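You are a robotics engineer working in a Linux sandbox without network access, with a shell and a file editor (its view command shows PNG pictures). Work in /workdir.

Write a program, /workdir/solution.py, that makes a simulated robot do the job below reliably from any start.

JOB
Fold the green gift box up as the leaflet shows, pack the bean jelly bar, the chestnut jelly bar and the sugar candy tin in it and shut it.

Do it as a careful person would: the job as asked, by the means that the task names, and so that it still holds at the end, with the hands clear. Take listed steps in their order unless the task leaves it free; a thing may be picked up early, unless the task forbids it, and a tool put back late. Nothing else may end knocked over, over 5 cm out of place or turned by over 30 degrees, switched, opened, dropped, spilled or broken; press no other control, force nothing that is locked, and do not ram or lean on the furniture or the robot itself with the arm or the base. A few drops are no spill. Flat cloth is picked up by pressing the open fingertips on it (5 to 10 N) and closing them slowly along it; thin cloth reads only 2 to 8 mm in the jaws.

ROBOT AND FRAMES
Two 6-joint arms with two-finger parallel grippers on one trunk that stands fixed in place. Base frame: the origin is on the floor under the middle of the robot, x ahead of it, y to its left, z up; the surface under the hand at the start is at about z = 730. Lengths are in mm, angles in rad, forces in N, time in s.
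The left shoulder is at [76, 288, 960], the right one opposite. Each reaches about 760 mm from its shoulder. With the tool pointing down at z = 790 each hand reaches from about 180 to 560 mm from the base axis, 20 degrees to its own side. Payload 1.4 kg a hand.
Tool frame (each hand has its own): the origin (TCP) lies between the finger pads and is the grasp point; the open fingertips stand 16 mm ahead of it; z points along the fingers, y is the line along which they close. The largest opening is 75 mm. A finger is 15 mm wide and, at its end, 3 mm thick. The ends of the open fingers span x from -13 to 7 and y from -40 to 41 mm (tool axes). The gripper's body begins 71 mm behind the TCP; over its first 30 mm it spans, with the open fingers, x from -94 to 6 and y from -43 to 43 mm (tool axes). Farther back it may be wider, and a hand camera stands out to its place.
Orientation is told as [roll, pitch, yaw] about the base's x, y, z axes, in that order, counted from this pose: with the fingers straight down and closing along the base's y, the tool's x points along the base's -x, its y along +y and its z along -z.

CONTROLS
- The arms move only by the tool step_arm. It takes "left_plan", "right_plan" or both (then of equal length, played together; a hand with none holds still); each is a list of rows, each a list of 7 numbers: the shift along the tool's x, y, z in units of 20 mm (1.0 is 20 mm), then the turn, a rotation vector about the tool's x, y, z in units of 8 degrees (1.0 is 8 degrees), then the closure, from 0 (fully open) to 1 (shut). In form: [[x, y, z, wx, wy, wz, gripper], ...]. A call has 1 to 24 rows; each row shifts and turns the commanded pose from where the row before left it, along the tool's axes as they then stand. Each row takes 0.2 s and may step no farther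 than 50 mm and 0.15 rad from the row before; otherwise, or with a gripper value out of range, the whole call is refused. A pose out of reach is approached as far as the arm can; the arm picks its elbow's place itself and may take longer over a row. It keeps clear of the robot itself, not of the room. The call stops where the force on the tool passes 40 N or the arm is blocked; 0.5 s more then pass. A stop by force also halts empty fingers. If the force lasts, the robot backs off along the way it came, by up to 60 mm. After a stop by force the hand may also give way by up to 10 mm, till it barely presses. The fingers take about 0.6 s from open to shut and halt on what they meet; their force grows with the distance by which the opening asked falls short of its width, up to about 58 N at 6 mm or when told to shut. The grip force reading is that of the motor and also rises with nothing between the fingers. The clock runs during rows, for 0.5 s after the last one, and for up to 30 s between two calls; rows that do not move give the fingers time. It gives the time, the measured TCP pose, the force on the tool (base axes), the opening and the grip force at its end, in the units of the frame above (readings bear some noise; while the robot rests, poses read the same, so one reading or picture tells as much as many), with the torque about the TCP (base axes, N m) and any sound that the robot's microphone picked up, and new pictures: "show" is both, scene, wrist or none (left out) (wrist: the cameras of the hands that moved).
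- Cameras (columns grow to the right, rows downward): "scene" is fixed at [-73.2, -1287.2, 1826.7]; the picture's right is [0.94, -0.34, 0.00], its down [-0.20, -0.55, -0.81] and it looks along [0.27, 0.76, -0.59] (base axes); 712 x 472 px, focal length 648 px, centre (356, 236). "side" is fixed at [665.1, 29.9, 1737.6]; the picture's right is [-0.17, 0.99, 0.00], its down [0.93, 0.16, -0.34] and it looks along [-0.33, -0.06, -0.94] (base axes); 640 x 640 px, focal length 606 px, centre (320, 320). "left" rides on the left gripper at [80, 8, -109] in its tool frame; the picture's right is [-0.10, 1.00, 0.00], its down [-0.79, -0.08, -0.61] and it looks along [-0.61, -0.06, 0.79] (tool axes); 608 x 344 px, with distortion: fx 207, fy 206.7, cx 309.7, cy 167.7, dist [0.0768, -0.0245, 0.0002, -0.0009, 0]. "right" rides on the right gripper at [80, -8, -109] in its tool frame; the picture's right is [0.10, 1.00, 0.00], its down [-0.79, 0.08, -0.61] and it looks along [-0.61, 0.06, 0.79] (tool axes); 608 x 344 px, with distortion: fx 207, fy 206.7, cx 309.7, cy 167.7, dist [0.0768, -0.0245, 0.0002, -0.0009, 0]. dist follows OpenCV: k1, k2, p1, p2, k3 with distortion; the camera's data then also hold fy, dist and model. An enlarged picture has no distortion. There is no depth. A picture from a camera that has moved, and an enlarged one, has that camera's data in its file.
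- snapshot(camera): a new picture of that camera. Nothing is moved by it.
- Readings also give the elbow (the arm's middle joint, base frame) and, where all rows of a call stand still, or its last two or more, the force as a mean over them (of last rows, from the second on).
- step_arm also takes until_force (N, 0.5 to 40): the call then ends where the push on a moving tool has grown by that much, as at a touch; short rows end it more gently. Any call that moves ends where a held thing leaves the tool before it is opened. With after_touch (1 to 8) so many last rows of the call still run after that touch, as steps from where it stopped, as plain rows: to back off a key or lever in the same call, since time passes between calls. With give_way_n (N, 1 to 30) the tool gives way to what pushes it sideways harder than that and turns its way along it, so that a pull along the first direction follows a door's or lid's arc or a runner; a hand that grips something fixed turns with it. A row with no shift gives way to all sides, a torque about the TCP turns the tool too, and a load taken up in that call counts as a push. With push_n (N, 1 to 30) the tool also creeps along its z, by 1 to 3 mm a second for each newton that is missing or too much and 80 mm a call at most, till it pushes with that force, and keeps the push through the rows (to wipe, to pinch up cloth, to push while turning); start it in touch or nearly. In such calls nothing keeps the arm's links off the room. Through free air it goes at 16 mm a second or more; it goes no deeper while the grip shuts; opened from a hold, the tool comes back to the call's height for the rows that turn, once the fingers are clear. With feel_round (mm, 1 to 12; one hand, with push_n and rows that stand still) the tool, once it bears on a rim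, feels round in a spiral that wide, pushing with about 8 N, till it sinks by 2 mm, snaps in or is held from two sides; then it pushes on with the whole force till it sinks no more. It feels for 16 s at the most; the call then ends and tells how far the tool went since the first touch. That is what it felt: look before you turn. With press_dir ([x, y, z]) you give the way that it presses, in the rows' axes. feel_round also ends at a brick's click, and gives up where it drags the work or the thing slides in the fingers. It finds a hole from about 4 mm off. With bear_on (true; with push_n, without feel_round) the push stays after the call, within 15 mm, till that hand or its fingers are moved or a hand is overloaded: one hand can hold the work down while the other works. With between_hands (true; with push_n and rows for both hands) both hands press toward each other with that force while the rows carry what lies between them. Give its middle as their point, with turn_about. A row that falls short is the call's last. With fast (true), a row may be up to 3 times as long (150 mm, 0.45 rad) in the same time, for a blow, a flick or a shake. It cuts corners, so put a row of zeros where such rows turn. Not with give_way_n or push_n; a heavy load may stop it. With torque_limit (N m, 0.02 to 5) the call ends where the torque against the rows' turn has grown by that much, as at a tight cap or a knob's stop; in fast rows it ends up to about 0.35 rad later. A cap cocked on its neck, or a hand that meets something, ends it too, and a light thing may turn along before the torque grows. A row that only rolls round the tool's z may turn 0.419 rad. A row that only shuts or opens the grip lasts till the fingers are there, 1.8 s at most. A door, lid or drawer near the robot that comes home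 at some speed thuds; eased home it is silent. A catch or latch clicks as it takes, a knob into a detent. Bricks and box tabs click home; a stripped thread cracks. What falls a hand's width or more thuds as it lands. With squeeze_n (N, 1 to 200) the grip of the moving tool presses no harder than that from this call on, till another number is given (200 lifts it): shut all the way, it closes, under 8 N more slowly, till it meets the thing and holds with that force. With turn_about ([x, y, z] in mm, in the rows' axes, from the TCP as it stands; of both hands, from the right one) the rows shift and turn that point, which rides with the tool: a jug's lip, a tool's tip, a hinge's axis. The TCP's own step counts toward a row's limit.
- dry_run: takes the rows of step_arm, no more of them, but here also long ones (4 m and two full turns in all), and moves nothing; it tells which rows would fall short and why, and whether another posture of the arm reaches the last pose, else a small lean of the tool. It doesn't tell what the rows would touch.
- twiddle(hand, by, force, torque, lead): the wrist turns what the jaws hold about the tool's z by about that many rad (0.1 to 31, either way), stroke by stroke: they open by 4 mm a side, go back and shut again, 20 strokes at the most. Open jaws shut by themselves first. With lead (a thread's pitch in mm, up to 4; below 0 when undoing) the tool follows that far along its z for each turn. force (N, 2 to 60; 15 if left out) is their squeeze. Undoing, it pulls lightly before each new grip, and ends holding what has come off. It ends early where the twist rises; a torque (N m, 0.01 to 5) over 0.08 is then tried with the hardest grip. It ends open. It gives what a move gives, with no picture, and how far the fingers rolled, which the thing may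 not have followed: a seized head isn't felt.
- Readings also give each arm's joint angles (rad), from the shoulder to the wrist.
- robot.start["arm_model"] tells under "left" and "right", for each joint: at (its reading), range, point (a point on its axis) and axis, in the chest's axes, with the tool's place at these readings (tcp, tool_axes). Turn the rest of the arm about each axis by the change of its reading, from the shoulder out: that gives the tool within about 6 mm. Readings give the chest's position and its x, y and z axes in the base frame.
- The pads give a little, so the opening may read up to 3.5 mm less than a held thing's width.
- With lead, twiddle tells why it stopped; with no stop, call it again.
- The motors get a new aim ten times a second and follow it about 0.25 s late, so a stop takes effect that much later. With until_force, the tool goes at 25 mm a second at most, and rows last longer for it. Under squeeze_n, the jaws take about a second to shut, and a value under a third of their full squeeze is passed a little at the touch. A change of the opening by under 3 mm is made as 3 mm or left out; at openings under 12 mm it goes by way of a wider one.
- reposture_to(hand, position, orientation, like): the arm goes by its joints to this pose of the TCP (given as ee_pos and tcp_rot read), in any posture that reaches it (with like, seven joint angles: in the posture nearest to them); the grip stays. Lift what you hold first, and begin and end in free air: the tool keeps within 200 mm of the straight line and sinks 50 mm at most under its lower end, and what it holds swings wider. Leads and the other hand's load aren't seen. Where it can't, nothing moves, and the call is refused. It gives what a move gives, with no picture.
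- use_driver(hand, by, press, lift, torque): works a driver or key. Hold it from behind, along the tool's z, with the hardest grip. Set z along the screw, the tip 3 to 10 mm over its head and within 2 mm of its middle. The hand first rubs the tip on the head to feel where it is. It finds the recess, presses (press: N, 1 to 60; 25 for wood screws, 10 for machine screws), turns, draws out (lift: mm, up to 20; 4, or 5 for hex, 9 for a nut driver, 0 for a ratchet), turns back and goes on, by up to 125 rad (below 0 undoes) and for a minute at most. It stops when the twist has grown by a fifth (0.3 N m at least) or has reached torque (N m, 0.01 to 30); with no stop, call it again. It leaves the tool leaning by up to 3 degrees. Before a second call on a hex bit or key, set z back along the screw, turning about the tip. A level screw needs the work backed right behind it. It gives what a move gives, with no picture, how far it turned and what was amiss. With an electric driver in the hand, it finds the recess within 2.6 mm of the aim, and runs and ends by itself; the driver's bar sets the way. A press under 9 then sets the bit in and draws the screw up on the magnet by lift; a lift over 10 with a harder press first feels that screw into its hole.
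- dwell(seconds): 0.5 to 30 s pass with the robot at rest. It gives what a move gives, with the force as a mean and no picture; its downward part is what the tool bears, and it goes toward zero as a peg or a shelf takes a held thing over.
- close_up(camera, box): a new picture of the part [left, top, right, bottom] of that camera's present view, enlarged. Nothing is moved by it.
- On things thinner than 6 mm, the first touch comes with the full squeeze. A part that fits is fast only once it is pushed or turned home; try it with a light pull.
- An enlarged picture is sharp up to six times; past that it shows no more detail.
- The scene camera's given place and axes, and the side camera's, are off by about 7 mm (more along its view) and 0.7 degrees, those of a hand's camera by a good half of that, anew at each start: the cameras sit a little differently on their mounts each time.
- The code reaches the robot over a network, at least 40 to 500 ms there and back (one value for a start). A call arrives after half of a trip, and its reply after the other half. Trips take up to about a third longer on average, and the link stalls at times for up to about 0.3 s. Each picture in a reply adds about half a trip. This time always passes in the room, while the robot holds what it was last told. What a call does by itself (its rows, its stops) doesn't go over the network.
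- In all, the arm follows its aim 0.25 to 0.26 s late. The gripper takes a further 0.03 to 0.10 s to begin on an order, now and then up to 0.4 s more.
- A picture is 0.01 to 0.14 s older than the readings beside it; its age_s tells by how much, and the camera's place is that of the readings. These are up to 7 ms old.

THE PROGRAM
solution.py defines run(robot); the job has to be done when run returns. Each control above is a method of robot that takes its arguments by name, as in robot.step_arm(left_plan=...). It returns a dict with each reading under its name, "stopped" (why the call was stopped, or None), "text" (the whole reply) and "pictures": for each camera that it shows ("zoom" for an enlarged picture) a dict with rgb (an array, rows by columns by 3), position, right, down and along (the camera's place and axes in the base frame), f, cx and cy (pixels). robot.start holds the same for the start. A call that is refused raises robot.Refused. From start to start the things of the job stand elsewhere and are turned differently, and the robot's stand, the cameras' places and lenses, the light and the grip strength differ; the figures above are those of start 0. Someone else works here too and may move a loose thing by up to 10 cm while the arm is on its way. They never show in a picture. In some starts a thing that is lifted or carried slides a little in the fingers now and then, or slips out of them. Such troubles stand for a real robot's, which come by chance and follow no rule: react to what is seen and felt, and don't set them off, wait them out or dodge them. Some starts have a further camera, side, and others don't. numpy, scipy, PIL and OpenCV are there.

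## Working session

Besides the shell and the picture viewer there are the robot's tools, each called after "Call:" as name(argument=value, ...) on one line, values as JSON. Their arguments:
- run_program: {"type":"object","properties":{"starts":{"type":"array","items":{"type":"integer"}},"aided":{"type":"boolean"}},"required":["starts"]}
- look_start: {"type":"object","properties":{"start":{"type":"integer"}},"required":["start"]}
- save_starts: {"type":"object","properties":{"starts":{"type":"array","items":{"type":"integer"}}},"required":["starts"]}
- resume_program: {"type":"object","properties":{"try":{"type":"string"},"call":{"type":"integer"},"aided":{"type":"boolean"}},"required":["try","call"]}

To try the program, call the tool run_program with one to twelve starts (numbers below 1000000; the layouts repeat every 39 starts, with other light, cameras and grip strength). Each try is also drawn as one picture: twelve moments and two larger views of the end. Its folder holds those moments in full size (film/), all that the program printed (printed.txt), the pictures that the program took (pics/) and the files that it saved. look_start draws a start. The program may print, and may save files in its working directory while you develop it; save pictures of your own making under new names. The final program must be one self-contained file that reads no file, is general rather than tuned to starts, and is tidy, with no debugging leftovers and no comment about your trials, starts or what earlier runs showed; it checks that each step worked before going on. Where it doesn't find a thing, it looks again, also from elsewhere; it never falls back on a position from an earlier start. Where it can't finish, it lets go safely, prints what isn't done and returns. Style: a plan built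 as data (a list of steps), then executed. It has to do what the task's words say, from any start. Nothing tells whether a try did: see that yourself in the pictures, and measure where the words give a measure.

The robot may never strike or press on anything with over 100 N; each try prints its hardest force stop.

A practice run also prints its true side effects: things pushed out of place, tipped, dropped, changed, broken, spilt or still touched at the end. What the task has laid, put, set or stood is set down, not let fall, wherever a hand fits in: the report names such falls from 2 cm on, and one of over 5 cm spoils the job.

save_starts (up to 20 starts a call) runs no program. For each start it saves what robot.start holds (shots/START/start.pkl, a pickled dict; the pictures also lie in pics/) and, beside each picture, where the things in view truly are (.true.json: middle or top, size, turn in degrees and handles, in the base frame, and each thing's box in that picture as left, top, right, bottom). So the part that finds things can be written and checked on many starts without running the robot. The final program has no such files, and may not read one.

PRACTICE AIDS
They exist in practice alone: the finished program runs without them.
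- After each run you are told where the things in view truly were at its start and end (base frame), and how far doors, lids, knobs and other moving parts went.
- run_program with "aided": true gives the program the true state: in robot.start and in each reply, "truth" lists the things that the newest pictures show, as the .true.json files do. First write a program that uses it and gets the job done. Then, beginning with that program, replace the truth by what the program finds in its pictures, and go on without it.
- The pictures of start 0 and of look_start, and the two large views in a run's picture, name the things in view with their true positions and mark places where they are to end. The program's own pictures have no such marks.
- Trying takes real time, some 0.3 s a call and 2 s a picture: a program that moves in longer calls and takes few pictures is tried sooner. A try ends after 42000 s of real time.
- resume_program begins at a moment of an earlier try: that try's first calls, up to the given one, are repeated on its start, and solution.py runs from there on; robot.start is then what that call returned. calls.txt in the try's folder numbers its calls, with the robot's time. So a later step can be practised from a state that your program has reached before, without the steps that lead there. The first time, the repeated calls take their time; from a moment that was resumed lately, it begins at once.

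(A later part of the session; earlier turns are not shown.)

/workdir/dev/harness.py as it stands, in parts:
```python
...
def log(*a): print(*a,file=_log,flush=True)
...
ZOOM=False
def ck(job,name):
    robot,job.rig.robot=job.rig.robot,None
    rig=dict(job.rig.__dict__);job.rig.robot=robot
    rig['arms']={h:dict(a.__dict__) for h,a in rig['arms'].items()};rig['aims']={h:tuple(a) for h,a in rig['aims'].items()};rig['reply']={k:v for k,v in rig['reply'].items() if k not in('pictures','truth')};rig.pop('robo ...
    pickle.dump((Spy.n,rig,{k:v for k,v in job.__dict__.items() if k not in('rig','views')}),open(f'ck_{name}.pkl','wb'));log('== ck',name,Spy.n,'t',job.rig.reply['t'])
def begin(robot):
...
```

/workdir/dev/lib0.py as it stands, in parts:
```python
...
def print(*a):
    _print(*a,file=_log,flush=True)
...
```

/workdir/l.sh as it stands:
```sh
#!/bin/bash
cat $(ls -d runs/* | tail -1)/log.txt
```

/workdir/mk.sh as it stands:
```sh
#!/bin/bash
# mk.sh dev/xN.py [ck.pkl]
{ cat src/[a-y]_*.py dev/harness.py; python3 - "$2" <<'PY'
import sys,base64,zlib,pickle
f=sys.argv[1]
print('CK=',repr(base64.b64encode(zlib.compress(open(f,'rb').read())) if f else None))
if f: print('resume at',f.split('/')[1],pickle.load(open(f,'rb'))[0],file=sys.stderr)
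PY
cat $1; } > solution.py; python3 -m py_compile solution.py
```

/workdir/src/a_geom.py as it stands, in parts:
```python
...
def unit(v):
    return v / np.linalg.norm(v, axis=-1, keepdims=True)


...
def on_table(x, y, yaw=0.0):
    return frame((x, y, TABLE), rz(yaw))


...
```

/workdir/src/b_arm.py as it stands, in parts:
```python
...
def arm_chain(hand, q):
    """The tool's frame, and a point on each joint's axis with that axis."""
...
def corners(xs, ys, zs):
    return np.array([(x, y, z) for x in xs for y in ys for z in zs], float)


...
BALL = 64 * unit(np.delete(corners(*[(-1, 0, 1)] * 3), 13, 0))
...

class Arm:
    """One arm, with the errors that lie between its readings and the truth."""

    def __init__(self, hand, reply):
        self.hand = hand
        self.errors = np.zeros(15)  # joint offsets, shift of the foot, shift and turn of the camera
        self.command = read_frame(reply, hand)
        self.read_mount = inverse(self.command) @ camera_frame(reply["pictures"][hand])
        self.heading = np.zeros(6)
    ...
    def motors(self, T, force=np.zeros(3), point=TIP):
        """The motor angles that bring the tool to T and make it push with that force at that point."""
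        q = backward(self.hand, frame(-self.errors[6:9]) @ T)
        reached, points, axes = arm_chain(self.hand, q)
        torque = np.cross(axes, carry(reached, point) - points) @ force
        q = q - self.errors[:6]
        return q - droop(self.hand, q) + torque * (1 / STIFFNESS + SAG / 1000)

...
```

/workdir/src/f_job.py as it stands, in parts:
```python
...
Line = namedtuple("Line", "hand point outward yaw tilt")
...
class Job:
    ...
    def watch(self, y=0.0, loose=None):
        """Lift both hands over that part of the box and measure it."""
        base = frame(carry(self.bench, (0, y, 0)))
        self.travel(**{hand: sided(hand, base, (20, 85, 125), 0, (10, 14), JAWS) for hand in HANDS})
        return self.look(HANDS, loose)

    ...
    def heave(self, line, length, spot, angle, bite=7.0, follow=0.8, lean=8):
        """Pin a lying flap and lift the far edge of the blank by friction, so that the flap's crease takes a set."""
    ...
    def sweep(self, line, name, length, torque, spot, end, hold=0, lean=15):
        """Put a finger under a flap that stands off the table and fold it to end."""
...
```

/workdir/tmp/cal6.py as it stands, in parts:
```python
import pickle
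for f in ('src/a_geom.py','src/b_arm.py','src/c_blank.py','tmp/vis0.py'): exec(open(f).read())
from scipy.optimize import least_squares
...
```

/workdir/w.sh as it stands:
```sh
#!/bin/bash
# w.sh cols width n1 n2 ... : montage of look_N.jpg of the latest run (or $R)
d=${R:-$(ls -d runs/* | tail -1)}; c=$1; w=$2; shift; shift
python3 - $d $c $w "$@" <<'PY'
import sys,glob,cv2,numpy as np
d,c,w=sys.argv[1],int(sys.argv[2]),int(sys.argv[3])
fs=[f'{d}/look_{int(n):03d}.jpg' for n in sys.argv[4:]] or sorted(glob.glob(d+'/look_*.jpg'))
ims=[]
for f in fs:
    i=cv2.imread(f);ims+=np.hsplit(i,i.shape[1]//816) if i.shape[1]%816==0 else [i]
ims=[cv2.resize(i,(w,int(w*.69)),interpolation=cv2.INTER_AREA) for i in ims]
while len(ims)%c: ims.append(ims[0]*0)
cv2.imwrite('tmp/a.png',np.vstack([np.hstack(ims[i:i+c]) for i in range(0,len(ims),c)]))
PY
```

```bash
cd /workdir && cat src/d_vision.py
```

```text
# ---------------------------------------------------------------- seeing the blank

class View:
    """A picture freed of distortion, with its camera's frame and the part of it that shows the room."""

    def __init__(self, picture):
        rgb = picture["rgb"]
        self.focal = vec(picture["f"], picture.get("fy") or picture["f"])
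        self.centre = vec(picture["cx"], picture["cy"])
        self.camera = camera_frame(picture)
        self.clear = np.ones(rgb.shape[:2], np.float32)
        if picture.get("dist") is not None:
            K = np.vstack([np.c_[np.diag(self.focal), self.centre], [0, 0, 1]])
            maps = cv2.initUndistortRectifyMap(K, vec(*picture["dist"]), None, K, rgb.shape[1::-1], cv2.CV_32FC1)
            rgb, self.clear = (cv2.remap(image, *maps, cv2.INTER_LINEAR) for image in (rgb, self.clear))
        self.clear = cv2.erode(self.clear, np.ones((5, 5), np.uint8), borderValue=0)
        self.rgb = cv2.GaussianBlur(rgb.astype(np.float32), (0, 0), 0.7)
        self.excess = self.rgb[..., 1] - self.rgb[..., 0]
        self.green = self.excess / (self.rgb[..., 1] + self.rgb[..., 0] + 12)
        self.doubt = vec(0.7, 0.7, 0.7, 0.003, 0.003, 0.003)

    def project(self, points):
        return points[..., :2] / np.maximum(points[..., 2:], 5) * self.focal + self.centre

    def pixels(self, points):
        return self.project(carry(inverse(self.camera), points))

    def rays(self, pixels):
        return np.c_[(pixels - self.centre) / self.focal, np.ones(len(pixels))]

    def hide(self, piece, margin):
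        """Mask a convex thing, given by its corners in the base frame."""
        points = carry(inverse(self.camera), piece)
        if points[:, 2].max() > 5:
            hull = cv2.convexHull(self.project(points).astype(np.int32))
            cv2.fillConvexPoly(self.clear, hull, 0)
            cv2.polylines(self.clear, [hull], True, 0, 2 * margin)


def sample(image, pixels):
    grid = pixels.astype(np.float32).reshape(len(pixels), -1, 2)
    values = cv2.remap(image, grid[..., 0], grid[..., 1], cv2.INTER_LINEAR)
    return values.reshape(pixels.shape[:-1] + image.shape[2:])


def card_depth(frames, rays):
    """The depth of the nearest green face along each ray; frames are in camera axes."""
    depth = np.full(len(rays), np.inf)
    for name, T in frames.items():
        eye, directions = inverse(T)[:3, 3], rays @ T[:3, :3]
        reach = ((CARD if eye[2] > CARD / 2 else 0) - eye[2]) / (directions[:, 2] + 1e-12)
        hit = (reach > 0) & inside(PANELS[name][3], eye[:2] + reach[:, None] * directions[:, :2])
        depth = np.where(hit, np.minimum(depth, reach), depth)
    return depth


Edges = namedtuple("Edges", "panel point normal offset found")


def match_edges(view, camera, frames, reach, chosen=slice(None)):
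    """For each cut edge that should show, how many pixels off it the green ends."""
    frames = {name: inverse(camera) @ T for name, T in frames.items()}
    panel = EDGE_PANEL[chosen]
    stack = np.array([frames[name] for name in NAMES])[panel]
    R, origin = stack[:, :3, :3], stack[:, :3, 3]
    upper = -(R[:, :, 2] * origin).sum(1) > CARD / 2
    point = np.einsum("nij,nj->ni", R, np.c_[EDGE_PLACE[chosen], upper * CARD]) + origin
    outward = np.einsum("nij,nj->ni", R[:, :, :2], EDGE_NORMAL[chosen])
    facing = R[:, :, 2] * np.where(upper, 1, -1)[:, None]
    pixel = view.project(point)
    normal = unit((view.project(point + np.cross(outward, facing)) - pixel)[:, ::-1] * (1, -1) + 1e-9)
    breadth = ((view.project(point + outward) - pixel) * normal).sum(1)
    normal *= np.sign(breadth)[:, None]
    rim = ((view.project(point - CARD * facing) - pixel) * normal).sum(1)
    beyond = card_depth(frames, view.rays(pixel + 3.5 * normal))
    shows = ((point[:, 2] > 20) & (np.abs(breadth) > 0.15)
             & (np.minimum(sample(view.clear, pixel - 3 * normal), sample(view.clear, pixel + 3 * normal)) > 0.99)
             & (card_depth(frames, view.rays(pixel)) > point[:, 2] - 1)
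             & (np.isinf(beyond) | (rim > 1.5) & (beyond > point[:, 2] + 8)))
    steps = np.arange(-reach - 2, reach + 2.1, 0.5)
    line = pixel[:, None] + steps[:, None] * normal[:, None]
    excess, green, clear = (sample(image, line) for image in (view.excess, view.green, view.clear))
    drop = excess[:, 2:-6] - excess[:, 6:-2]
    ends = ((green[:, :-8] > 0.13) & (np.minimum(green[:, 6:-2], green[:, 8:]) < 0.65 * green[:, :-8])
            & (drop > 3) & (np.minimum(clear[:, :-8], clear[:, 8:]) > 0.99))
    ends = ends[:, 1:-1] & (drop[:, 1:-1] >= np.maximum(drop[:, :-2], drop[:, 2:]))
    steps = steps[5:-5]
    rows, best = np.arange(len(ends)), np.where(ends, np.abs(steps), np.inf).argmin(1)
    a, b, c = (drop[rows, best + k] for k in range(3))
    offset = steps[best] + 0.25 * (a - c) / np.minimum(a - 2 * b + c, -1e-6)
    return Edges(*(values[shows] for values in (panel, point, normal, offset, ends[rows, best])))


CARRIED_BY = np.array([[crease in lineage(name) for crease in CREASES] for name in NAMES])
Fit = namedtuple("Fit", "box folds cameras weights hits misses")


def fit_blank(views, box, folds, box_doubt, fold_doubt, reaches):
    """Fit the box's place, its folds and small camera errors to the edges in the views."""
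    doubt = np.concatenate([box_doubt, np.radians(fold_doubt)] + [view.doubt for view in views])
    change = np.zeros(len(doubt))

    def state():
        moved = frame(box[:3, 3] + change[:3], turn(change[3:6]) @ box[:3, :3])
        bent = {name: folds[name] + np.degrees(d) for name, d in zip(CREASES, change[6:20])}
        return moved, bent, [view.camera @ frame(d[:3], turn(d[3:]))
                             for view, d in zip(views, change[20:].reshape(-1, 6))]

    for reach in reaches:
        moved, bent, cameras = state()
        frames = panel_frames(moved, bent)
        pivots = np.array([carry(frames[name], PANELS[name][1]) for name in CREASES])
        axes = np.array([frames[name][:3, :3] @ PANELS[name][2] for name in CREASES])
        matches = [match_edges(view, camera, frames, reach) for view, camera in zip(views, cameras)]
        blocks = []
        for k, (view, camera, edges) in enumerate(zip(views, cameras, matches)):
            point = edges.point[edges.found]
            slope = edges.normal[edges.found] * view.focal / point[:, 2:]
            slope = np.c_[slope, -(slope * point[:, :2]).sum(1) / point[:, 2]]
            place, pull = carry(camera, point), slope @ camera[:3, :3].T
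            block = np.zeros((len(point), len(change)))
            block[:, :6] = np.c_[pull, np.cross(place - moved[:3, 3], pull)]
            block[:, 6:20] = ((np.cross(axes, place[:, None] - pivots) * pull[:, None]).sum(2)
                              * CARRIED_BY[edges.panel[edges.found]])
            block[:, 20 + 6 * k:26 + 6 * k] = -np.c_[slope, np.cross(point, slope)]
            blocks.append(block)
        J, offset = np.vstack(blocks), np.concatenate([edges.offset[edges.found] for edges in matches])
        step, scale = np.zeros(len(change)), max(0.5, reach / 5)
        for spread in (4 * scale, 2 * scale, scale, scale):
            weight = 0.1 / (spread ** 2 + (offset - J @ step) ** 2)
            weights = J.T @ (J * weight[:, None])
            step = np.linalg.solve(weights + np.diag(doubt ** -2), J.T @ (weight * offset) - change / doubt ** 2)
        change += step
    panel = np.concatenate([edges.panel for edges in matches])
    close = np.concatenate([edges.found & (np.abs(edges.offset) < 1.2) for edges in matches])
    hits, misses = (np.bincount(panel[which], minlength=len(NAMES)) for which in (close, ~close))
    return Fit(*state(), weights, hits, misses)


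def scan_fold(views, box, folds, crease, angles):
    """The angle of one crease at which the edges that it carries agree best with the views."""
    chosen = CARRIED_BY[EDGE_PANEL, CREASES.index(crease)]
    scores = []
    for angle in angles:
        frames = panel_frames(box, {**folds, crease: angle})
        matches = [match_edges(view, view.camera, frames, 4, chosen) for view in views]
        scores.append(sum(np.where(m.found, 1 - np.abs(m.offset) / 3, -0.5).sum() for m in matches))
    return float(angles[int(np.argmax(scores))])


# ---------------------------------------------------------------- calibration

FINGER_BACK = [(11, 3.9), (5, 4.8), (-2, 6.2), (-10, 7.7), (-20, 11.7), (-30, 16.0), (-40, 20.3), (-48, 23.5)]


def finger_marks(arm, views):
    """Rays to the outline of the open fingers, with the tool points and directions that they measure."""
    image = np.mean([view.rgb[..., 1] + view.excess for view in views], 0)
    marks = [(vec(6, s * (JAWS / 2 + thick), z), vec(0, s, 0)) for s in (-1, 1) for z, thick in FINGER_BACK]
    marks += [(vec(5, s * (JAWS / 2 + 1.5), 17.3), vec(0, 0, 1)) for s in (-1, 1)]
    steps, found = np.arange(-7, 7, 0.1), []
    for point, direction in marks:
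        line = views[0].project(carry(inverse(arm.mount()), point + steps[:, None] * direction))
        profile = cv2.GaussianBlur(sample(image, line), (1, 0), sigmaX=0.1, sigmaY=4).ravel()
        found.append((point, line[5 + np.argmax(profile[10:] - profile[:-10])], direction))
    return found


def calibrate(arms, sightings, box, marks):
    """Find both arms' errors and the box's place from camera poses measured against the flat blank."""
    doubt = np.r_[np.radians([1, 0.7, 0.8, 4, 2.5, 2.5]), 20, 8, 8, 4, 4, 4, np.radians([0.3] * 3)]
    doubt = np.r_[doubt, doubt, 100, 100, 1]

    def placed(x):
        return frame(box[:3, 3] + (x[30], x[31], 0), turn([0, 0, x[32]]) @ box[:3, :3])

    def residuals(x):
        errors = dict(zip(HANDS, (x[:15], x[15:30])))
        parts = []
        for view, relative, root in sightings:
            arm, e = arms[view.hand], errors[view.hand]
            slip = inverse(placed(x) @ relative) @ arm.tool(view.joints, e) @ arm.mount(e)
            parts.append(root @ np.r_[slip[:3, 3], rotvec(slip[:3, :3])])
        for view, found in marks:
            to_camera = inverse(arms[view.hand].mount(errors[view.hand]))
            point, pixel, direction = (np.array(column) for column in zip(*found))
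            along = np.where(direction[:, 2:] > 0, (0, 1, 0), (0, 0, -1) + 0.35 * direction)
            seen = view.project(carry(to_camera, point))
            normal = unit((view.project(carry(to_camera, point + along)) - seen)[:, ::-1] * (1, -1))
            parts.append(((pixel - seen) * normal).sum(1) / 0.4)
        return np.concatenate(parts + [x / doubt])

    start = np.r_[arms["left"].errors, arms["right"].errors, 0, 0, 0]
    result = least_squares(residuals, start, x_scale=doubt, loss="soft_l1", f_scale=2, max_nfev=30)
    arms["left"].errors, arms["right"].errors = result.x[:15], result.x[15:30]
    misfit = np.linalg.norm(result.fun[:6 * len(sightings)].reshape(-1, 6), axis=1)
    return placed(result.x), misfit


# ---------------------------------------------------------------- the table from above

CELL = 4.0
MAP_X, MAP_Y = np.meshgrid(np.arange(40, 1000, CELL), np.arange(-620, 800, CELL), indexing="ij")
FLAT = dict.fromkeys(CREASES, 0.0)
FIXED = np.full(20, 1e-5)


def from_above(view, image, height):
    """An image of the view laid out on a level plane over the table."""
    points = carry(inverse(view.camera), np.dstack([MAP_X, MAP_Y, np.full_like(MAP_X, TABLE + height)]))
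    return sample(image, np.where(points[..., 2:] > 20, view.project(points), -9))


def search_blank(view, folds=FLAT):
    """The likeliest places of the blank, folded like that, in one view, best first."""
    seen = from_above(view, np.where(view.green > 0.13, 1, -1).astype(np.float32) * view.clear, CARD)
    if seen.max() <= 0:
        return []
    sight = vec(np.median(MAP_X[seen > 0]), np.median(MAP_Y[seen > 0]), TABLE) - view.camera[:3, 3]
    outlines = [carry(T, np.pad(PANELS[name][3], ((0, 0), (0, 1)))) for name, T in panel_frames(frame(), folds).items()]
    half, places = 66, []
    seen = np.pad(seen, half)
    for yaw in range(0, 360, 6):
        shape = np.zeros((2 * half + 1,) * 2, np.float32)
        for points in outlines:
            outline = ((points @ rz(yaw).T)[:, :2] - points[:, 2:] * sight[:2] / sight[2]) / CELL + half
            cv2.fillPoly(shape, [np.round(outline[:, ::-1]).astype(np.int32)], 1)
        scores = cv2.matchTemplate(seen, 2 * shape - cv2.dilate(shape, np.ones((11, 11))), cv2.TM_CCORR)
        cell = np.unravel_index(scores.argmax(), scores.shape)
        places.append((scores[cell], frame((MAP_X[cell], MAP_Y[cell], TABLE), rz(yaw))))
    peaks = [place for k, place in enumerate(places) if place[0] >= max(places[k - 1][0], places[k - 59][0])]
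    return [box for _, box in sorted(peaks, key=lambda place: -place[0])[:3]]


def sight_blank(view, boxes):
    """The camera's pose against the flat blank and that pose's weight, or None where no guess fits."""
    view.doubt = vec(20, 20, 20, 0.08, 0.08, 0.08)
    reaches = (30, 24, 20, 16, 12, 8, 6, 4, 3, 3)
    fit = max((fit_blank([view], box, FLAT, FIXED[:6], FIXED[6:], reaches) for box in boxes),
              key=lambda fit: fit.hits.sum() - fit.misses.sum())
    if fit.hits.sum() < max(70, 4 * fit.misses.sum()):
        return None
    spread = np.linalg.inv(fit.weights[20:, 20:] + np.diag(view.doubt ** -2)) + np.diag([0.4 ** 2] * 3 + [0.002 ** 2] * 3)
    return view, inverse(fit.box) @ fit.cameras[0], np.linalg.cholesky(np.linalg.inv(spread)).T


def trusted(fit):
    return fit.hits.sum() > max(40, 1.8 * fit.misses.sum())


def track_blank(views, box, folds, loose):
    """Fit the blank where it was, else near there, else wherever the first view shows its shape."""
    def attempt(box, wide):
        bent = dict(folds)
        if wide:
            box = fit_blank(views, box, bent, vec(30, 30, 0.1, 1e-3, 1e-3, 0.3), np.ones(len(CREASES)), (30, 24, 18, 12, 8, 5)).box
        for crease, (low, high) in loose.items():
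            bent[crease] = scan_fold(views, box, bent, crease, np.arange(low, high + 1, 4))
        return fit_blank(views, box, bent, vec(6, 6, 0.5, 0.004, 0.004, 0.06), np.full(len(CREASES), 4.0), (10, 7, 5, 3, 3))

    fits = [attempt(level(box), False)]
    if fits[0].hits.sum() < 4 * fits[0].misses.sum():
        fits.append(attempt(level(box), True))
    if not any(map(trusted, fits)):
        fits += [attempt(guess, True) for guess in search_blank(views[0], folds)]
    return max(fits, key=lambda fit: fit.hits.sum() - fit.misses.sum())
```

```bash
cd /workdir && cat dev/harness.py dev/mock.py dev/x9.py; cat tmp/q3.py; ls runs | tail -8; ls start0/pics
```

```text
# ---- dev harness
import pickle, base64, time
np.set_printoptions(precision=1,suppress=True,linewidth=200)
_log=open('log.txt','w')
def log(*a): print(*a,file=_log,flush=True)
SHORT={'left side':'LS','right side':'RS','left front ear':'LFE','right front ear':'RFE','left back ear':'LBE','right back ear':'RBE','front wall':'FW','wall top':'WT','inner wall':'IW','back wall':'BW','lid':'LID','lid flap':'FLAP','left lid wing':'LW','right lid wing':'RW'}
STD=('t:','stops so far','left_','right_','left joints','right joints','chest','truth','picture','Picture')
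class Spy:
    n=0;truth={};fresh={}
    def __init__(s,r): s._r=r;s.start=r.start;s.Refused=r.Refused
    def __getattr__(s,k):
        def f(**kw):
            r=getattr(s._r,k)(**kw)
            if k!='dry_run': Spy.n+=1
            if k not in('snapshot','close_up'):
                for l in r['text'].split('\n'):
                    if not l.startswith(STD): log('   !!',Spy.n,l[:250])
            for t in r.get('truth') or []: Spy.truth[t['name']]=t;Spy.fresh[t['name']]=Spy.n
            return r
        return f
def show(job,views,fit):
    ims=[]
    fr=panel_frames(fit.box,fit.folds)
    for v,c in zip(views,fit.cameras):
        im=cv2.resize(np.clip(v.rgb*1.25,0,255).astype(np.uint8),None,fx=2,fy=2,interpolation=cv2.INTER_CUBIC);e=match_edges(v,c,fr,3)
        for q,o in zip(v.project(e.point),e.found&(abs(e.offset)<1.2)): cv2.circle(im,tuple(np.round(q*2+.5).astype(int)),1,(255,255,0) if o else (255,0,0),-1)
        cv2.putText(im,str(Spy.n),(210,30),0,1,(255,0,255),2);ims.append(im[:560,200:1016])
    cv2.imwrite(f'look_{Spy.n:03d}.jpg',np.hstack(ims)[...,::-1])
    tr=lambda n:Spy.truth['green gift box '+n]['now'] if Spy.fresh.get('green gift box '+n,-9)>=Spy.n-len(views) else None
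    b=Spy.truth.get('green gift box')
    log(f'  look {Spy.n} hit {fit.hits.sum()}/{fit.misses.sum()} box',fit.box[:3,3],np.degrees(rotvec(fit.box[:3,:3])),b and (b['centre'],b['yaw']+90,b['tilt']),' '.join(f"{SHORT[n]}{a:.0f}"+(f"({tr(n):.0f})" if tr(n) is not None else '') for n,a in fit.folds.items() if abs(a)>2.5 or abs(tr(n) or 0)>2.5))
def where(job,h,tag=''):
    r=job.rig;a=r.aims[h];I=inverse(job.box)
    log('  ',tag,Spy.n,h,'at',carry(I,carry(r.tool(h),a.point)),'aim',carry(I,a.place),'F',I[:3,:3]@r.reply[h+'_contact_force'],'gap',r.gap(h))
    if ZOOM: zoom(job)
ZOOM=False
def ck(job,name):
    robot,job.rig.robot=job.rig.robot,None
    rig=dict(job.rig.__dict__);job.rig.robot=robot
    rig['arms']={h:dict(a.__dict__) for h,a in rig['arms'].items()};rig['aims']={h:tuple(a) for h,a in rig['aims'].items()};rig['reply']={k:v for k,v in rig['reply'].items() if k not in('pictures','truth')};rig.pop('robot')
    pickle.dump((Spy.n,rig,{k:v for k,v in job.__dict__.items() if k not in('rig','views')}),open(f'ck_{name}.pkl','wb'));log('== ck',name,Spy.n,'t',job.rig.reply['t'])
def begin(robot):
    if not CK: return Job(Spy(robot))
    import zlib
    Spy.n,rig,d=pickle.loads(zlib.decompress(base64.b64decode(CK)))
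    sp=Spy(robot);sp.start=dict(rig['reply'],pictures={h:dict(position=[0,0,0],right=[1,0,0],down=[0,1,0],along=[0,0,1]) for h in HANDS})
    job=Job(sp);job.__dict__.update(d)
    for h,a in rig.pop('arms').items(): job.rig.arms[h].__dict__.update(a)
    rig['aims']={h:Aim(*a) for h,a in rig['aims'].items()};job.rig.__dict__.update(rig)
    if type(robot).__name__=='Mock': robot.attach(job)
    return job
_cams={}
def zoom(job,cam='scene',at=(0,0,30),half=170):
    if cam not in _cams: _cams[cam]=View(job.rig.robot.snapshot(camera=cam)['pictures'][cam])
    v=_cams[cam];P=carry(job.box,at);uv=v.pixels(P);k=half*v.focal[0]/carry(inverse(v.camera),P)[2];H,W=v.clear.shape
    r=job.rig.robot.close_up(camera=cam,box=[int(max(0,uv[0]-k)),int(max(0,uv[1]-k*.7)),int(min(W,uv[0]+k)),int(min(H,uv[1]+k*.7))])
    im=r['pictures']['zoom']['rgb'][...,::-1].copy();cv2.putText(im,str(Spy.n),(10,30),0,1,(255,0,255),2);cv2.imwrite(f'look_{Spy.n:03d}.jpg',im)
    b=Spy.truth.get('green gift box')
    log('  zoom',Spy.n,b and (b['centre'],b['yaw']+90,b['tilt']),' '.join(f"{SHORT[n[15:]]}{t['now']:.0f}" for n,t in Spy.truth.items() if abs(t.get('now',0))>1.5 and Spy.fresh[n]==Spy.n))
def peek(job,cam,at,half=14):
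    """close-up by a hand camera of a bench point"""
    rig=job.rig;T=rig.tool(cam)@rig.arms[cam].mount();p=carry(inverse(T),carry(job.bench,at));n=p[:2]/p[2];r2=n@n
    uv=n*(1+.0768*r2-.0245*r2*r2)*207+(309.7,167.7);k=max(half*207/p[2],16)
    r=rig.robot.close_up(camera=cam,box=[int(max(0,uv[0]-k*1.45)),int(max(0,uv[1]-k)),int(min(608,uv[0]+k*1.45)),int(min(344,uv[1]+k))])
    im=r['pictures']['zoom']['rgb'][...,::-1].copy();im=(255*(im/255.)**.6).astype(np.uint8);cv2.putText(im,str(Spy.n),(10,30),0,1,(255,0,255),2);cv2.imwrite(f'look_{Spy.n:03d}.jpg',im)
ang=lambda n:Spy.truth['green gift box '+n]['now']
# offline kinematic check of solution.py (needs a checkpoint)
import os,sys
os.makedirs('/workdir/tmp/mock',exist_ok=True);os.chdir('/workdir/tmp/mock')
exec(open('/workdir/solution.py').read())
from scipy.spatial import cKDTree,ConvexHull
def cloud(gap):
    out=[]
    for p in hand_pieces(gap)+[corners((68,95),(-14,14),(-128,-98)),corners((-20,70),(-5,5),(-150,-125))]:
        t=np.linspace(0,1,6)[:,None,None,None];out.append((p[:,None]*t+p[None]*(1-t)).reshape(-1,3))
    return np.unique(np.round(np.vstack(out)/4)*4,axis=0)
CL={g:cloud(g) for g in range(0,76,15)}
_g=corners(np.arange(-150,242,3),np.arange(-123,124,3),[1.5]);PTS={n:_g[inside(p[3],_g[:,:2])] for n,p in PANELS.items()};OWN=[SHORT.get(n,n) for n,P in PTS.items() for _ in P]
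class Mock:
    class Refused(Exception): pass
    start={}
    def attach(s,job): s.job=job;s.cmd={h:a.command.copy() for h,a in job.rig.arms.items()};s.g={h:job.rig.aims[h].gap for h in HANDS};s.t=job.rig.reply['t'];s.prev=dict(job.rig.aims)
    def rep(s):
        r=dict(t=s.t,text='t:',stopped=None)
        for h in HANDS:
            a=s.job.rig.aims[h];T=forward(h,s.job.rig.arms[h].motors(tool_frame(a)))
            r.update({h+'_ee_pos':T[:3,3],h+'_tcp_rot':Rotation.from_matrix(T[:3,:3]@DOWN).as_euler('xyz'),h+'_grip_width':s.g[h],h+'_contact_force':-a.force,h+'_joint angles':[0]*7})
        return r
    def step_arm(s,**kw):
        for h in HANDS:
            for row in kw.get(h+'_plan',[]): s.g[h]=75*(1-row[6])
            if h+'_plan' in kw: n=len(kw[h+'_plan']);assert n<=24
        s.t+=.2*n+.7;msg={}
        for t in np.linspace(.1,1,10):
            C={}
            for h in HANDS:
                a=TR[h][min(len(TR[h])-1,int(t*len(TR[h])))] if h+'_plan' in kw else s.job.rig.aims[h]
                T=tool_frame(a);q=np.degrees(backward(h,T));C[h]=carry(T,CL[int(round(a.gap/15))*15])
                if s.job.rig.arms[h].room(T)<0: msg[h+'q']=(round(s.job.rig.arms[h].room(T)),q.round())
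                if a.force.any():
                    qq=s.job.rig.arms[h].motors(T,a.force,a.point)
                    if np.degrees(np.minimum(qq-JOINT_LOW,JOINT_HIGH-qq)).min()<-3: msg[h+'fq']=np.degrees(qq).round()
                body=C[h][CL[int(round(a.gap/15))*15][:,2]<-30]
                if body[:,2].min()<742: msg[h+'table']=round(body[:,2].min()-730)
                fr=panel_frames(s.job.box,s.job.folds);body=C[h][CL[int(round(a.gap/15))*15][:,2]<-12]
                d,k=cKDTree(np.vstack([carry(fr[n],P) for n,P in PTS.items()])).query(body)
                if d.min()<6: msg[h+' '+OWN[k[d.argmin()]]]=(round(d.min()),carry(inverse(T),body[d.argmin()]).round())
                C[h]=np.vstack([C[h],s.job.rig.bulk(h,a)])
            d=cKDTree(C['left']).query(C['right'])[0].min()
            if d<14: msg['hands']=min(msg.get('hands',99),round(d))
        if msg: print('call',Spy.n+1,msg)
        return s.rep()
    def snapshot(s,**k): return s.rep()
    def dwell(s,seconds): s.t+=seconds;return s.rep()
    def reposture_to(s,**kw): return s.rep()
TR={};_rows=Rig.rows
def rows(self,hand,targets): TR[hand]=targets;return _rows(self,hand,targets)
Rig.rows=rows
def _look(self,hands,*a,**k): Spy.n+=len(hands);return True
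Job.look=_look
def zoom(*a,**k): Spy.n+=1
peek=zoom
import collections;Spy.truth=collections.defaultdict(lambda:collections.defaultdict(int))
if '-v' in sys.argv: log=lambda *a:print(*a) if len(a)<10 else 0
m=Mock();run(m);print('mock ok t=%.0f'%m.t)
def run(robot):
    global ZOOM
    job=begin(robot);rig=job.rig
    job.park(*HANDS);job.watch()
    job.slide(on_table(385,70,-70));job.watch()
    if type(robot).__name__=='Mock': job.box=on_table(385,70,-75)
    ck(job,'placed');ZOOM=True
    job.heave(Line('right',(81.5,-12),(-1,0),90,3),204.2,(110,12),42,7,.6);job.folds['left side']=14;job.watch(0,{'left side':(0,30)})
    job.heave(Line('left',(-81.5,12),(1,0),-90,3),203.2,(-110,-12),42,4,.6);job.folds['right side']=14;job.watch(0,{'right side':(0,30)})
    ck(job,'set')
    job.sweep(Line('left',(81.5,25),(1,0),-90,15),'left side',41.2,150,(0,-25),145,8);job.folds['left side']=82;job.watch(0,{'left side':(0,120)})
    job.sweep(Line('right',(-81.5,-25),(-1,0),90,20),'right side',41.2,150,(0,25),145,8);job.folds['right side']=82;job.watch(0,{'right side':(0,120)})
    ck(job,'sides')
s=open('tmp/q2.py').read();s=s[:s.index('for mode')]
exec(s)
def frames(h,T):
    q=backward(h,T);_,P,A=arm_chain(h,q);H=turn([0,0,q[0]])
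    return np.array([frame(P[2],H@turn([0,q[1],0])),frame(P[3],H@turn([0,q[1]+q[2],0])),frame(P[4],H@turn([0,q[1]+q[2]+q[3],0])),frame(P[4],H@turn([0,q[1]+q[2]+q[3]-np.pi,0])@turn([q[4],0,0])@DOWN),frame(P[4],T[:3,:3])])
S=[]
for h,L,R,t in D:
    m=re.findall(r'\(row (\d+): the arm would meet the other arm; short by ([\d.]+)',t)
    if not m or t.count('hand would')>1: continue
    k=int(m[0][0])-1
    if k<1 or not t.startswith(h): continue
    S.append((frames(h,L[k-1]),frames(h,L[k]),frames(OTHER[h],R)))
S=np.array(S);print(S.shape)
own=np.array([0,0,1,1,1,1,1,2,2,3,3,4,4])
x0=np.array([(0,0,0,60),(0,0,-70,50),(0,0,0,60),(0,0,-50,55),(0,0,-100,55),(0,0,-160,55),(0,0,-230,55),(0,0,0,60),(-30,0,-10,50),(0,0,30,55),(0,0,50,50),(0,0,70,40),(120,0,55,25)],float)
def gap(x):
    x=x.reshape(-1,4);P=np.einsum('nakij,kj->naki',S[:,:,own,:3],np.c_[x[:,:3],np.ones(len(x))])
    d=np.linalg.norm(P[:,:2,:,None]-P[:,2:,None],axis=-1)-x[:,3][:,None]-x[:,3]
    return d.reshape(len(S),2,-1)
def res(x):
    g=gap(x).min(2);return np.r_[np.minimum(g[:,0],0),np.maximum(g[:,1],0),(x-x0.ravel())*.05]
r=least_squares(res,x0.ravel(),loss='soft_l1',f_scale=5,max_nfev=80)
print(np.c_[own,r.x.reshape(-1,4)]);g=gap(r.x);print(np.percentile(g.min(2),[0,2,10,50,90,98,100],axis=0).T)
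print(collections.Counter(tuple(sorted(map(int,divmod(i,len(own))))) for i in g[:,1].argmin(1)).most_common())
029_start17
030_start17
031_start17
032_start17
033_start17
034_start17
035_start17
036_start17
000_left.json
000_left.png
000_right.json
000_right.png
000_scene.json
000_scene.png
000_side.json
000_side.png
```

View /workdir/start0/pics/000_side.png

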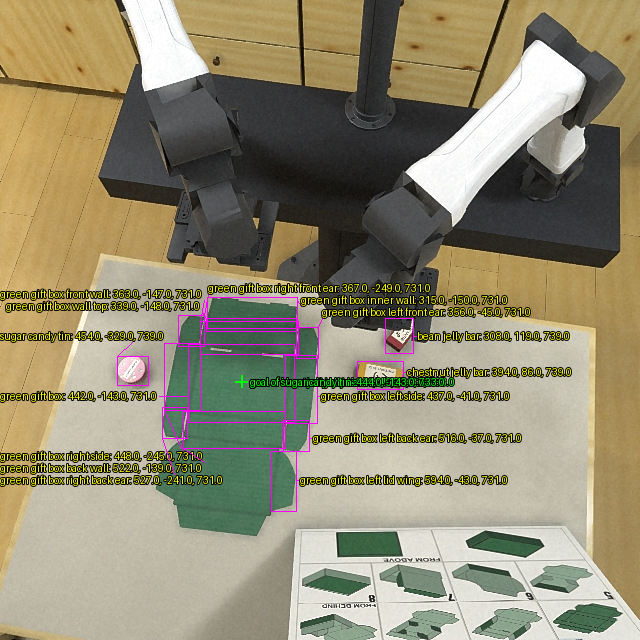

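```bash
cd /workdir && python3 tmp/q3.py 2>&1 | tail -20
```

```text
(425, 3, 5, 4, 4)
[[   0.    3.   -2.    1.   59.]
 [   0.   -1.    1.  -70.   49.]
 [   1.   -0.   -3.    1.   49.]
 [   1.   26.   13.  -42.   44.]
 [   1.    1.   -3. -122.   39.]
 [   1.   -9.   30. -213.   59.]
 [   1.    0.   -0. -230.   55.]
 [   2.   -0.   -1.    3.   36.]
 [   2.  -68.   -3.   -0.   34.]
 [   3.    9.  -13.   44.   18.]
 [   3.  -49.  -50.  115.    7.]
 [   4.  -41.   -5.   70.   13.]
 [   4.  133.   -7.   64.   11.]]
[[-18.  -8.  -3.   3.  11.  25.  60.]
 [-27. -15. -11.  -4.   3.  19.  50.]]
[((8, 8), 131), ((2, 8), 86), ((7, 8), 47), ((7, 10), 17), ((8, 11), 17), ((8, 10), 16), ((9, 12), 15), ((3, 8), 15), ((4, 8), 10), ((11, 11), 9), ((11, 12), 7), ((7, 12), 6), ((2, 5), 6), ((8, 9), 5), ((9, 10), 5), ((10, 11), 4), ((2, 10), 4), ((8, 12), 3), ((5, 8), 3), ((12, 12), 2), ((2, 3), 2), ((10, 12), 2), ((2, 11), 2), ((2, 4), 2), ((3, 10), 2), ((1, 2), 1), ((0, 2), 1), ((0, 8), 1), ((4, 5), 1), ((9, 11), 1), ((2, 12), 1), ((10, 10), 1)]
```

```bash
cd /workdir && python3 - <<'E'
s=open('src/b_arm.py').read()
a=s.index('BALL = ');b=s.index('class Arm:')
s=s[:a]+'''BALL = unit(np.delete(corners(*[(-1, 0, 1)] * 3), 13, 0))


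def arm_cloud(hand, q):
    """Points over the forearm and the wrist's motors."""
    _, points, axes = arm_chain(hand, q)
    elbow, cuff, wrist = points[2:5]
    balls = [(centre, 53) for centre in np.linspace(elbow, cuff, 10)]
    balls += [(centre, 40) for centre in np.linspace(wrist, wrist + 68 * axes[4], 3)]
    return np.vstack([centre + radius * BALL for centre, radius in balls])


'''+s[b:]
open('src/b_arm.py','w').write(s)
E
cat > dev/x9.py <<'E'
def run(robot):
    global ZOOM
    job=begin(robot);rig=job.rig;ZOOM=True
    try:
        job.heave(Line('right',(81.5,-12),(-1,0),90,3),204.2,(110,12),42,7,.6);job.folds['left side']=14;job.watch(0,{'left side':(0,30)})
        job.heave(Line('left',(-81.5,12),(1,0),-90,3),203.2,(-110,-12),42,4,.6);job.folds['right side']=14;job.watch(0,{'right side':(0,30)})
        ck(job,'set')
        job.sweep(Line('left',(81.5,25),(1,0),-90,15),'left side',41.2,150,(0,-25),145,8);job.folds['left side']=82;job.watch(0,{'left side':(0,120)})
        job.sweep(Line('right',(-81.5,-25),(-1,0),90,20),'right side',41.2,150,(0,25),145,8);job.folds['right side']=82;job.watch(0,{'right side':(0,120)})
        ck(job,'sides')
    except Halted as e: log('HALT',e)
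E
./mk.sh dev/x9.py runs/036_start17/ck_placed.pkl && python3 dev/mock.py -v | grep -v ' at '
```

```text
   posture left 2 0 [10. 40.]
call 83 {'hands': 8}
call 85 {'hands': 13}
   posture right 16 90 [-10.   0.]
call 100 {'hands': 12}
== ck set 102 t 213.99999999999994
   posture right 7 -30 [-20. -30.]
   posture left 10 0 [-10.  30.]
== ck sides 128 t 283.8
mock ok t=284resume at 036_start17 78
```

Call:
resume_program(try="036_start17", call=78, aided=true)

```text
start 17: the program ran to its end; ended at 174 s after 6 calls; force stops 0; side effects: sweets box right side is still touched; sweets box left side is still touched; picture: runs/037_start17/film.png
truly, at the start (base frame, mm): green gift box middle [393.0, 41.0, 731.0], turned -78.0 degrees; bean jelly bar middle [400.0, 340.0, 739.0], turned -83.0 degrees; green gift box inside top [394.0, 41.0, 733.0], turned -78.0 degrees; chestnut jelly bar middle [511.0, 240.0, 739.0], turned -125.0 degrees; sugar candy tin middle [324.0, -154.0, 739.0], turned -108.0 degrees; green gift box inner wall middle [268.0, 15.0, 731.0], turned to -0.0 degrees (shut 90.0, open 0.0); green gift box wall top middle [291.0, 20.0, 731.0], turned to -0.0 degrees (shut 90.0, open 0.0); green gift box front wall middle [315.0, 25.0, 731.0], turned to -0.0 degrees (shut 90.0, open 0.0); green gift box right front ear middle [333.0, -75.0, 731.0], turned to -0.0 degrees (shut 90.0, open 0.0); green gift box left side middle [372.0, 141.0, 731.0], turned to 0.0 degrees (shut 90.0, open 0.0); green gift box left back ear middle [450.0, 157.0, 731.0], turned to 0.0 degrees (shut 90.0, open 0.0); green gift box left front ear middle [293.0, 124.0, 731.0], turned to -0.0 degrees (shut 90.0, open 0.0); green gift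 box right side middle [413.0, -59.0, 731.0], turned to 0.0 degrees (shut 90.0, open 0.0); green gift box left lid wing middle [528.0, 162.0, 731.0], turned to 0.0 degrees (shut 90.0, open 0.0); green gift box back wall middle [471.0, 57.0, 731.0], turned to -0.0 degrees (shut 90.0, open 0.0); green gift box right back ear middle [491.0, -43.0, 731.0], turned to 0.0 degrees (shut 90.0, open 0.0)
truly, at the end (base frame, mm): green gift box middle [399.0, 74.0, 747.0], turned -166.0 degrees; bean jelly bar middle [400.0, 340.0, 739.0], turned -83.0 degrees; green gift box inside top [400.0, 72.0, 749.0], turned -166.0 degrees; chestnut jelly bar middle [511.0, 240.0, 739.0], turned -125.0 degrees; sugar candy tin middle [312.0, -158.0, 739.0], turned -107.0 degrees; green gift box right side middle [302.0, 49.0, 767.0], turned to 2.5 degrees (shut 90.0, open 0.0); green gift box left side middle [497.0, 99.0, 732.0], turned to 10.5 degrees (shut 90.0, open 0.0); green gift box left front ear middle [477.0, 177.0, 732.0], turned to 0.1 degrees (shut 90.0, open 0.0); green gift box right back ear middle [322.0, -27.0, 767.0], turned to 0.0 degrees (shut 90.0, open 0.0); green gift box right front ear middle [283.0, 128.0, 767.0], turned to 0.0 degrees (shut 90.0, open 0.0); green gift box left back ear middle [516.0, 22.0, 732.0], turned to 0.0 degrees (shut 90.0, open 0.0); green gift box back wall middle [419.0, -3.0, 748.0], turned to 2.8 degrees (shut 90.0, open 0.0); green gift box front wall middle [380.0, 151.0, 747.0], turned to 0.0 degrees (shut 90.0, open 0.0); green gift box wall top middle [374.0, 174.0, 747.0], turned to -0.0 degrees (shut 90.0, open 0.0); green gift box right lid wing middle [351.0, -100.0, 770.0], turned to 0.1 degrees (shut 90.0, open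 0.0); green gift box inner wall middle [368.0, 197.0, 747.0], turned to 0.0 degrees (shut 90.0, open 0.0)
truly, parts that move: green gift box inner wall turns from 90 (shut) to 0 (open) degrees: -0 at the start, -0 to -0 on the way, 0 at the end; green gift box wall top turns from 90 (shut) to 0 (open) degrees: -0 at the start, -0 to -0 on the way, -0 at the end; green gift box front wall turns from 90 (shut) to 0 (open) degrees: -0 at the start, -0 to -0 on the way, 0 at the end; green gift box right front ear turns from 90 (shut) to 0 (open) degrees: -0 at the start, -0 to -0 on the way, 0 at the end; green gift box left side turns from 90 (shut) to 0 (open) degrees: 0 at the start, 0 to 10.5 on the way, 10.5 at the end; green gift box left back ear turns from 90 (shut) to 0 (open) degrees: 0 at the start, 0 to 0 on the way, 0 at the end; green gift box left front ear turns from 90 (shut) to 0 (open) degrees: -0 at the start, -0 to 0.1 on the way, 0.1 at the end; green gift box right side turns from 90 (shut) to 0 (open) degrees: 0 at the start, 0 to 2.5 on the way, 2.5 at the end
```

```bash
cd /workdir && ./l.sh; ./w.sh 4 450
```

```text
   posture left 2 0 [10. 40.]
    81 right at [  13.  -119.2    3.2] aim [  12.  -122.7   -0. ] F [-2.8 -4.5  2.9] gap 63.6
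  zoom 83 ([398.0, 74.0, 732.0], -76.0, 0) 
   !! 84 right hand out of reach, approached as far as the arm can: row 9 (row 9: the arm would meet the other arm; short by 6.0 mm and 0.017 rad)
HALT a pose was out of reach
```

```bash
cd /workdir && cat runs/037_start17/calls.txt | tail -8; ls runs/037_start17 runs/037_start17/film | head -40
```

```text
77 159.4 s snapshot
78 159.8 s snapshot
79 165.3 s step_arm
80 168.3 s step_arm
81 171.0 s step_arm
82 171.2 s snapshot
83 171.6 s close_up
84 174.3 s step_arm
runs/037_start17:
calls.txt
film
film.png
log.txt
look_083.jpg
pics
printed.txt
solution.py

runs/037_start17/film:
00_137s.png
01_137s.png
02_145s.png
03_145s.png
04_154s.png
05_154s.png
06_165s.png
07_165s.png
08_171s.png
09_171s.png
10_174s.png
11_174s.png
```

View /workdir/runs/037_start17/film.png

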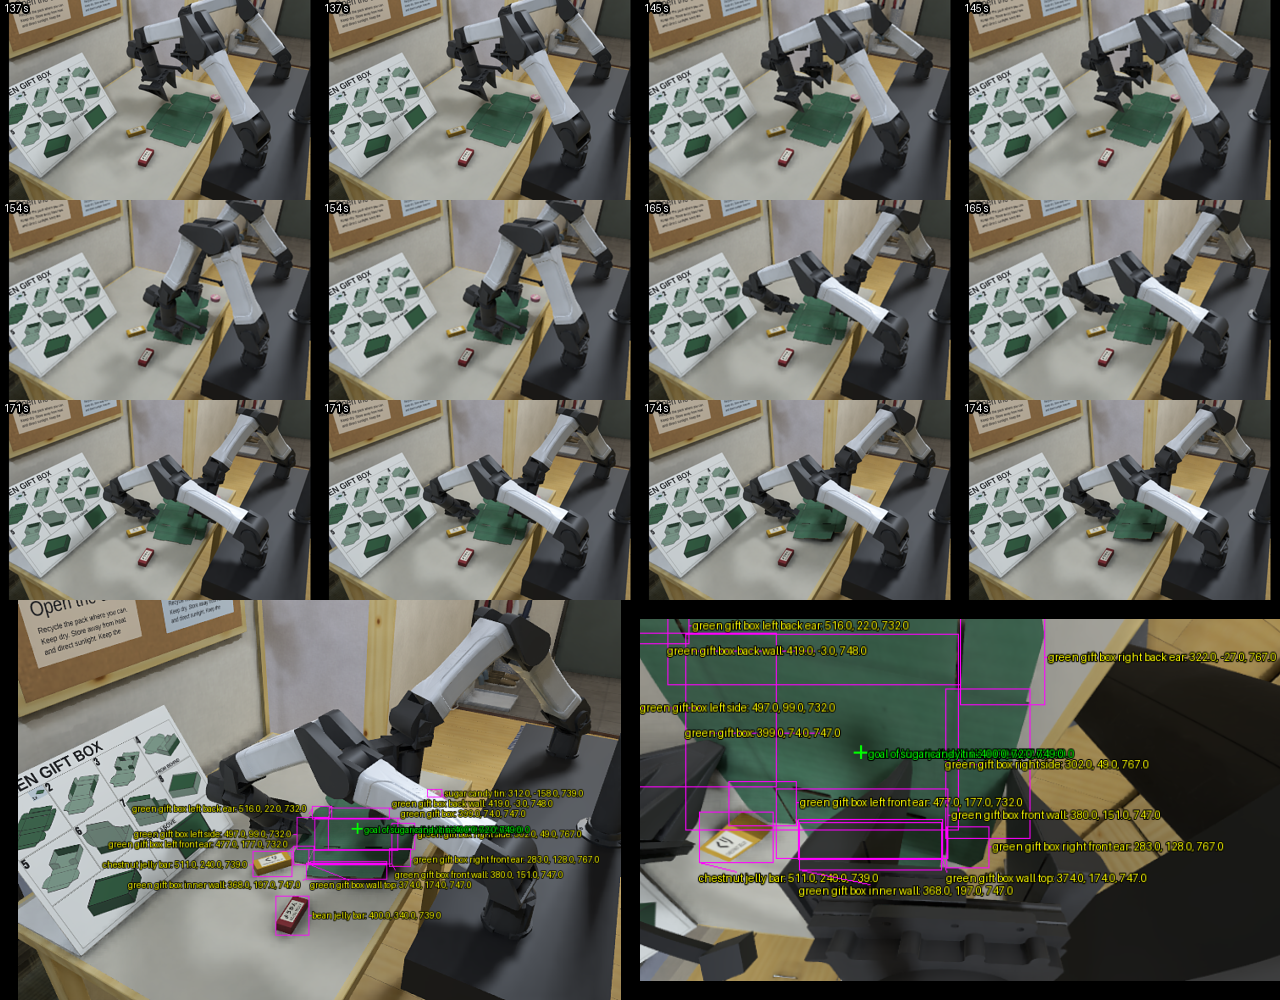

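```bash
cd /workdir && python3 - <<'E'
s=open('src/b_arm.py').read()
s=s.replace('''    """Points over the forearm and the wrist's motors."""
    _, points, axes = arm_chain(hand, q)
    elbow, cuff, wrist = points[2:5]
    balls = [(centre, 53) for centre in np.linspace(elbow, cuff, 10)]
''','''    """Points over the links and the wrist's motors."""
    _, (_, shoulder, elbow, cuff, wrist, _), axes = arm_chain(hand, q)
    balls = [(centre, 53) for end in (shoulder, cuff) for centre in np.linspace(elbow, end, 9)] + [(elbow, 64)]
''')
open('src/b_arm.py','w').write(s)
E
cat > dev/x11.py <<'E'
def run(robot):
    job=begin(robot);rig=job.rig
    for box in [(398,74,-76),(385,50,-72),(385,30,-72),(385,50,-60)]:
      for tilt in (3,15,25):
        job.box=on_table(*box);print(box,tilt)
        job.heave(Line('right',(81.5,-12),(-1,0),90,tilt),204.2,(110,12),42,7,.6)
        job.heave(Line('left',(-81.5,12),(1,0),-90,tilt),203.2,(-110,-12),42,4,.6)
E
./mk.sh dev/x11.py runs/036_start17/ck_placed.pkl && python3 dev/mock.py -v | grep -v ' at ' | grep -v ^call | tr '\n' ' ' | sed 's/(3/\n(3/g'
```

```text
(398, 74, -76) 3    posture left 4 0 [ 0. 40.]    posture right 17 -60 [-10. -10.] 
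(398, 74, -76) 15    posture left 13 30 [ 0. 20.]    posture right 17 -60 [-10. -10.] 
(398, 74, -76) 25    posture left 16 0 [ 0. 20.]    posture right 17 -60 [-10.   0.] 
(385, 50, -72) 3    posture left 8 30 [-10.  30.]    posture right 17 -60 [-10. -10.] 
(385, 50, -72) 15    posture left 13 30 [ 0. 20.]    posture right 17 -60 [-10. -10.] 
(385, 50, -72) 25    posture left 18 0 [ 0. 20.]    posture right 17 -60 [-10.   0.] 
(385, 30, -72) 3    posture left 8 30 [-10.  30.]    posture right 17 -60 [-10. -10.] 
(385, 30, -72) 15    posture left 13 30 [ 0. 20.]    posture right 17 -60 [-10. -10.] 
(385, 30, -72) 25    posture left 18 0 [ 0. 20.]    posture right 17 -60 [-10.   0.] 
(385, 50, -60) 3    posture left 8 30 [-10.  30.]    posture right 17 -60 [-10. -10.] 
(385, 50, -60) 15    posture left 16 0 [-10.  20.]    posture right 17 0 [  0. -20.] 
(385, 50, -60) 25    posture left 18 30 [ 0. 10.]    posture right 17 -60 [-10.   0.] mock ok t=786 resume at 036_start17 78
```

```bash
cd /workdir && sed -i "s/(-1,0),90,3)/(-1,0),90,20)/" dev/x9.py && ./mk.sh dev/x9.py runs/036_start17/ck_placed.pkl && python3 dev/mock.py -v | grep -v ' at '
```

```text
   posture left 14 60 [10. 10.]
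   posture right 16 90 [-10.   0.]
== ck set 102 t 213.99999999999994
   posture right 7 -30 [-20. -30.]
   posture left 10 0 [-10.  30.]
== ck sides 128 t 283.8
mock ok t=284resume at 036_start17 78
```

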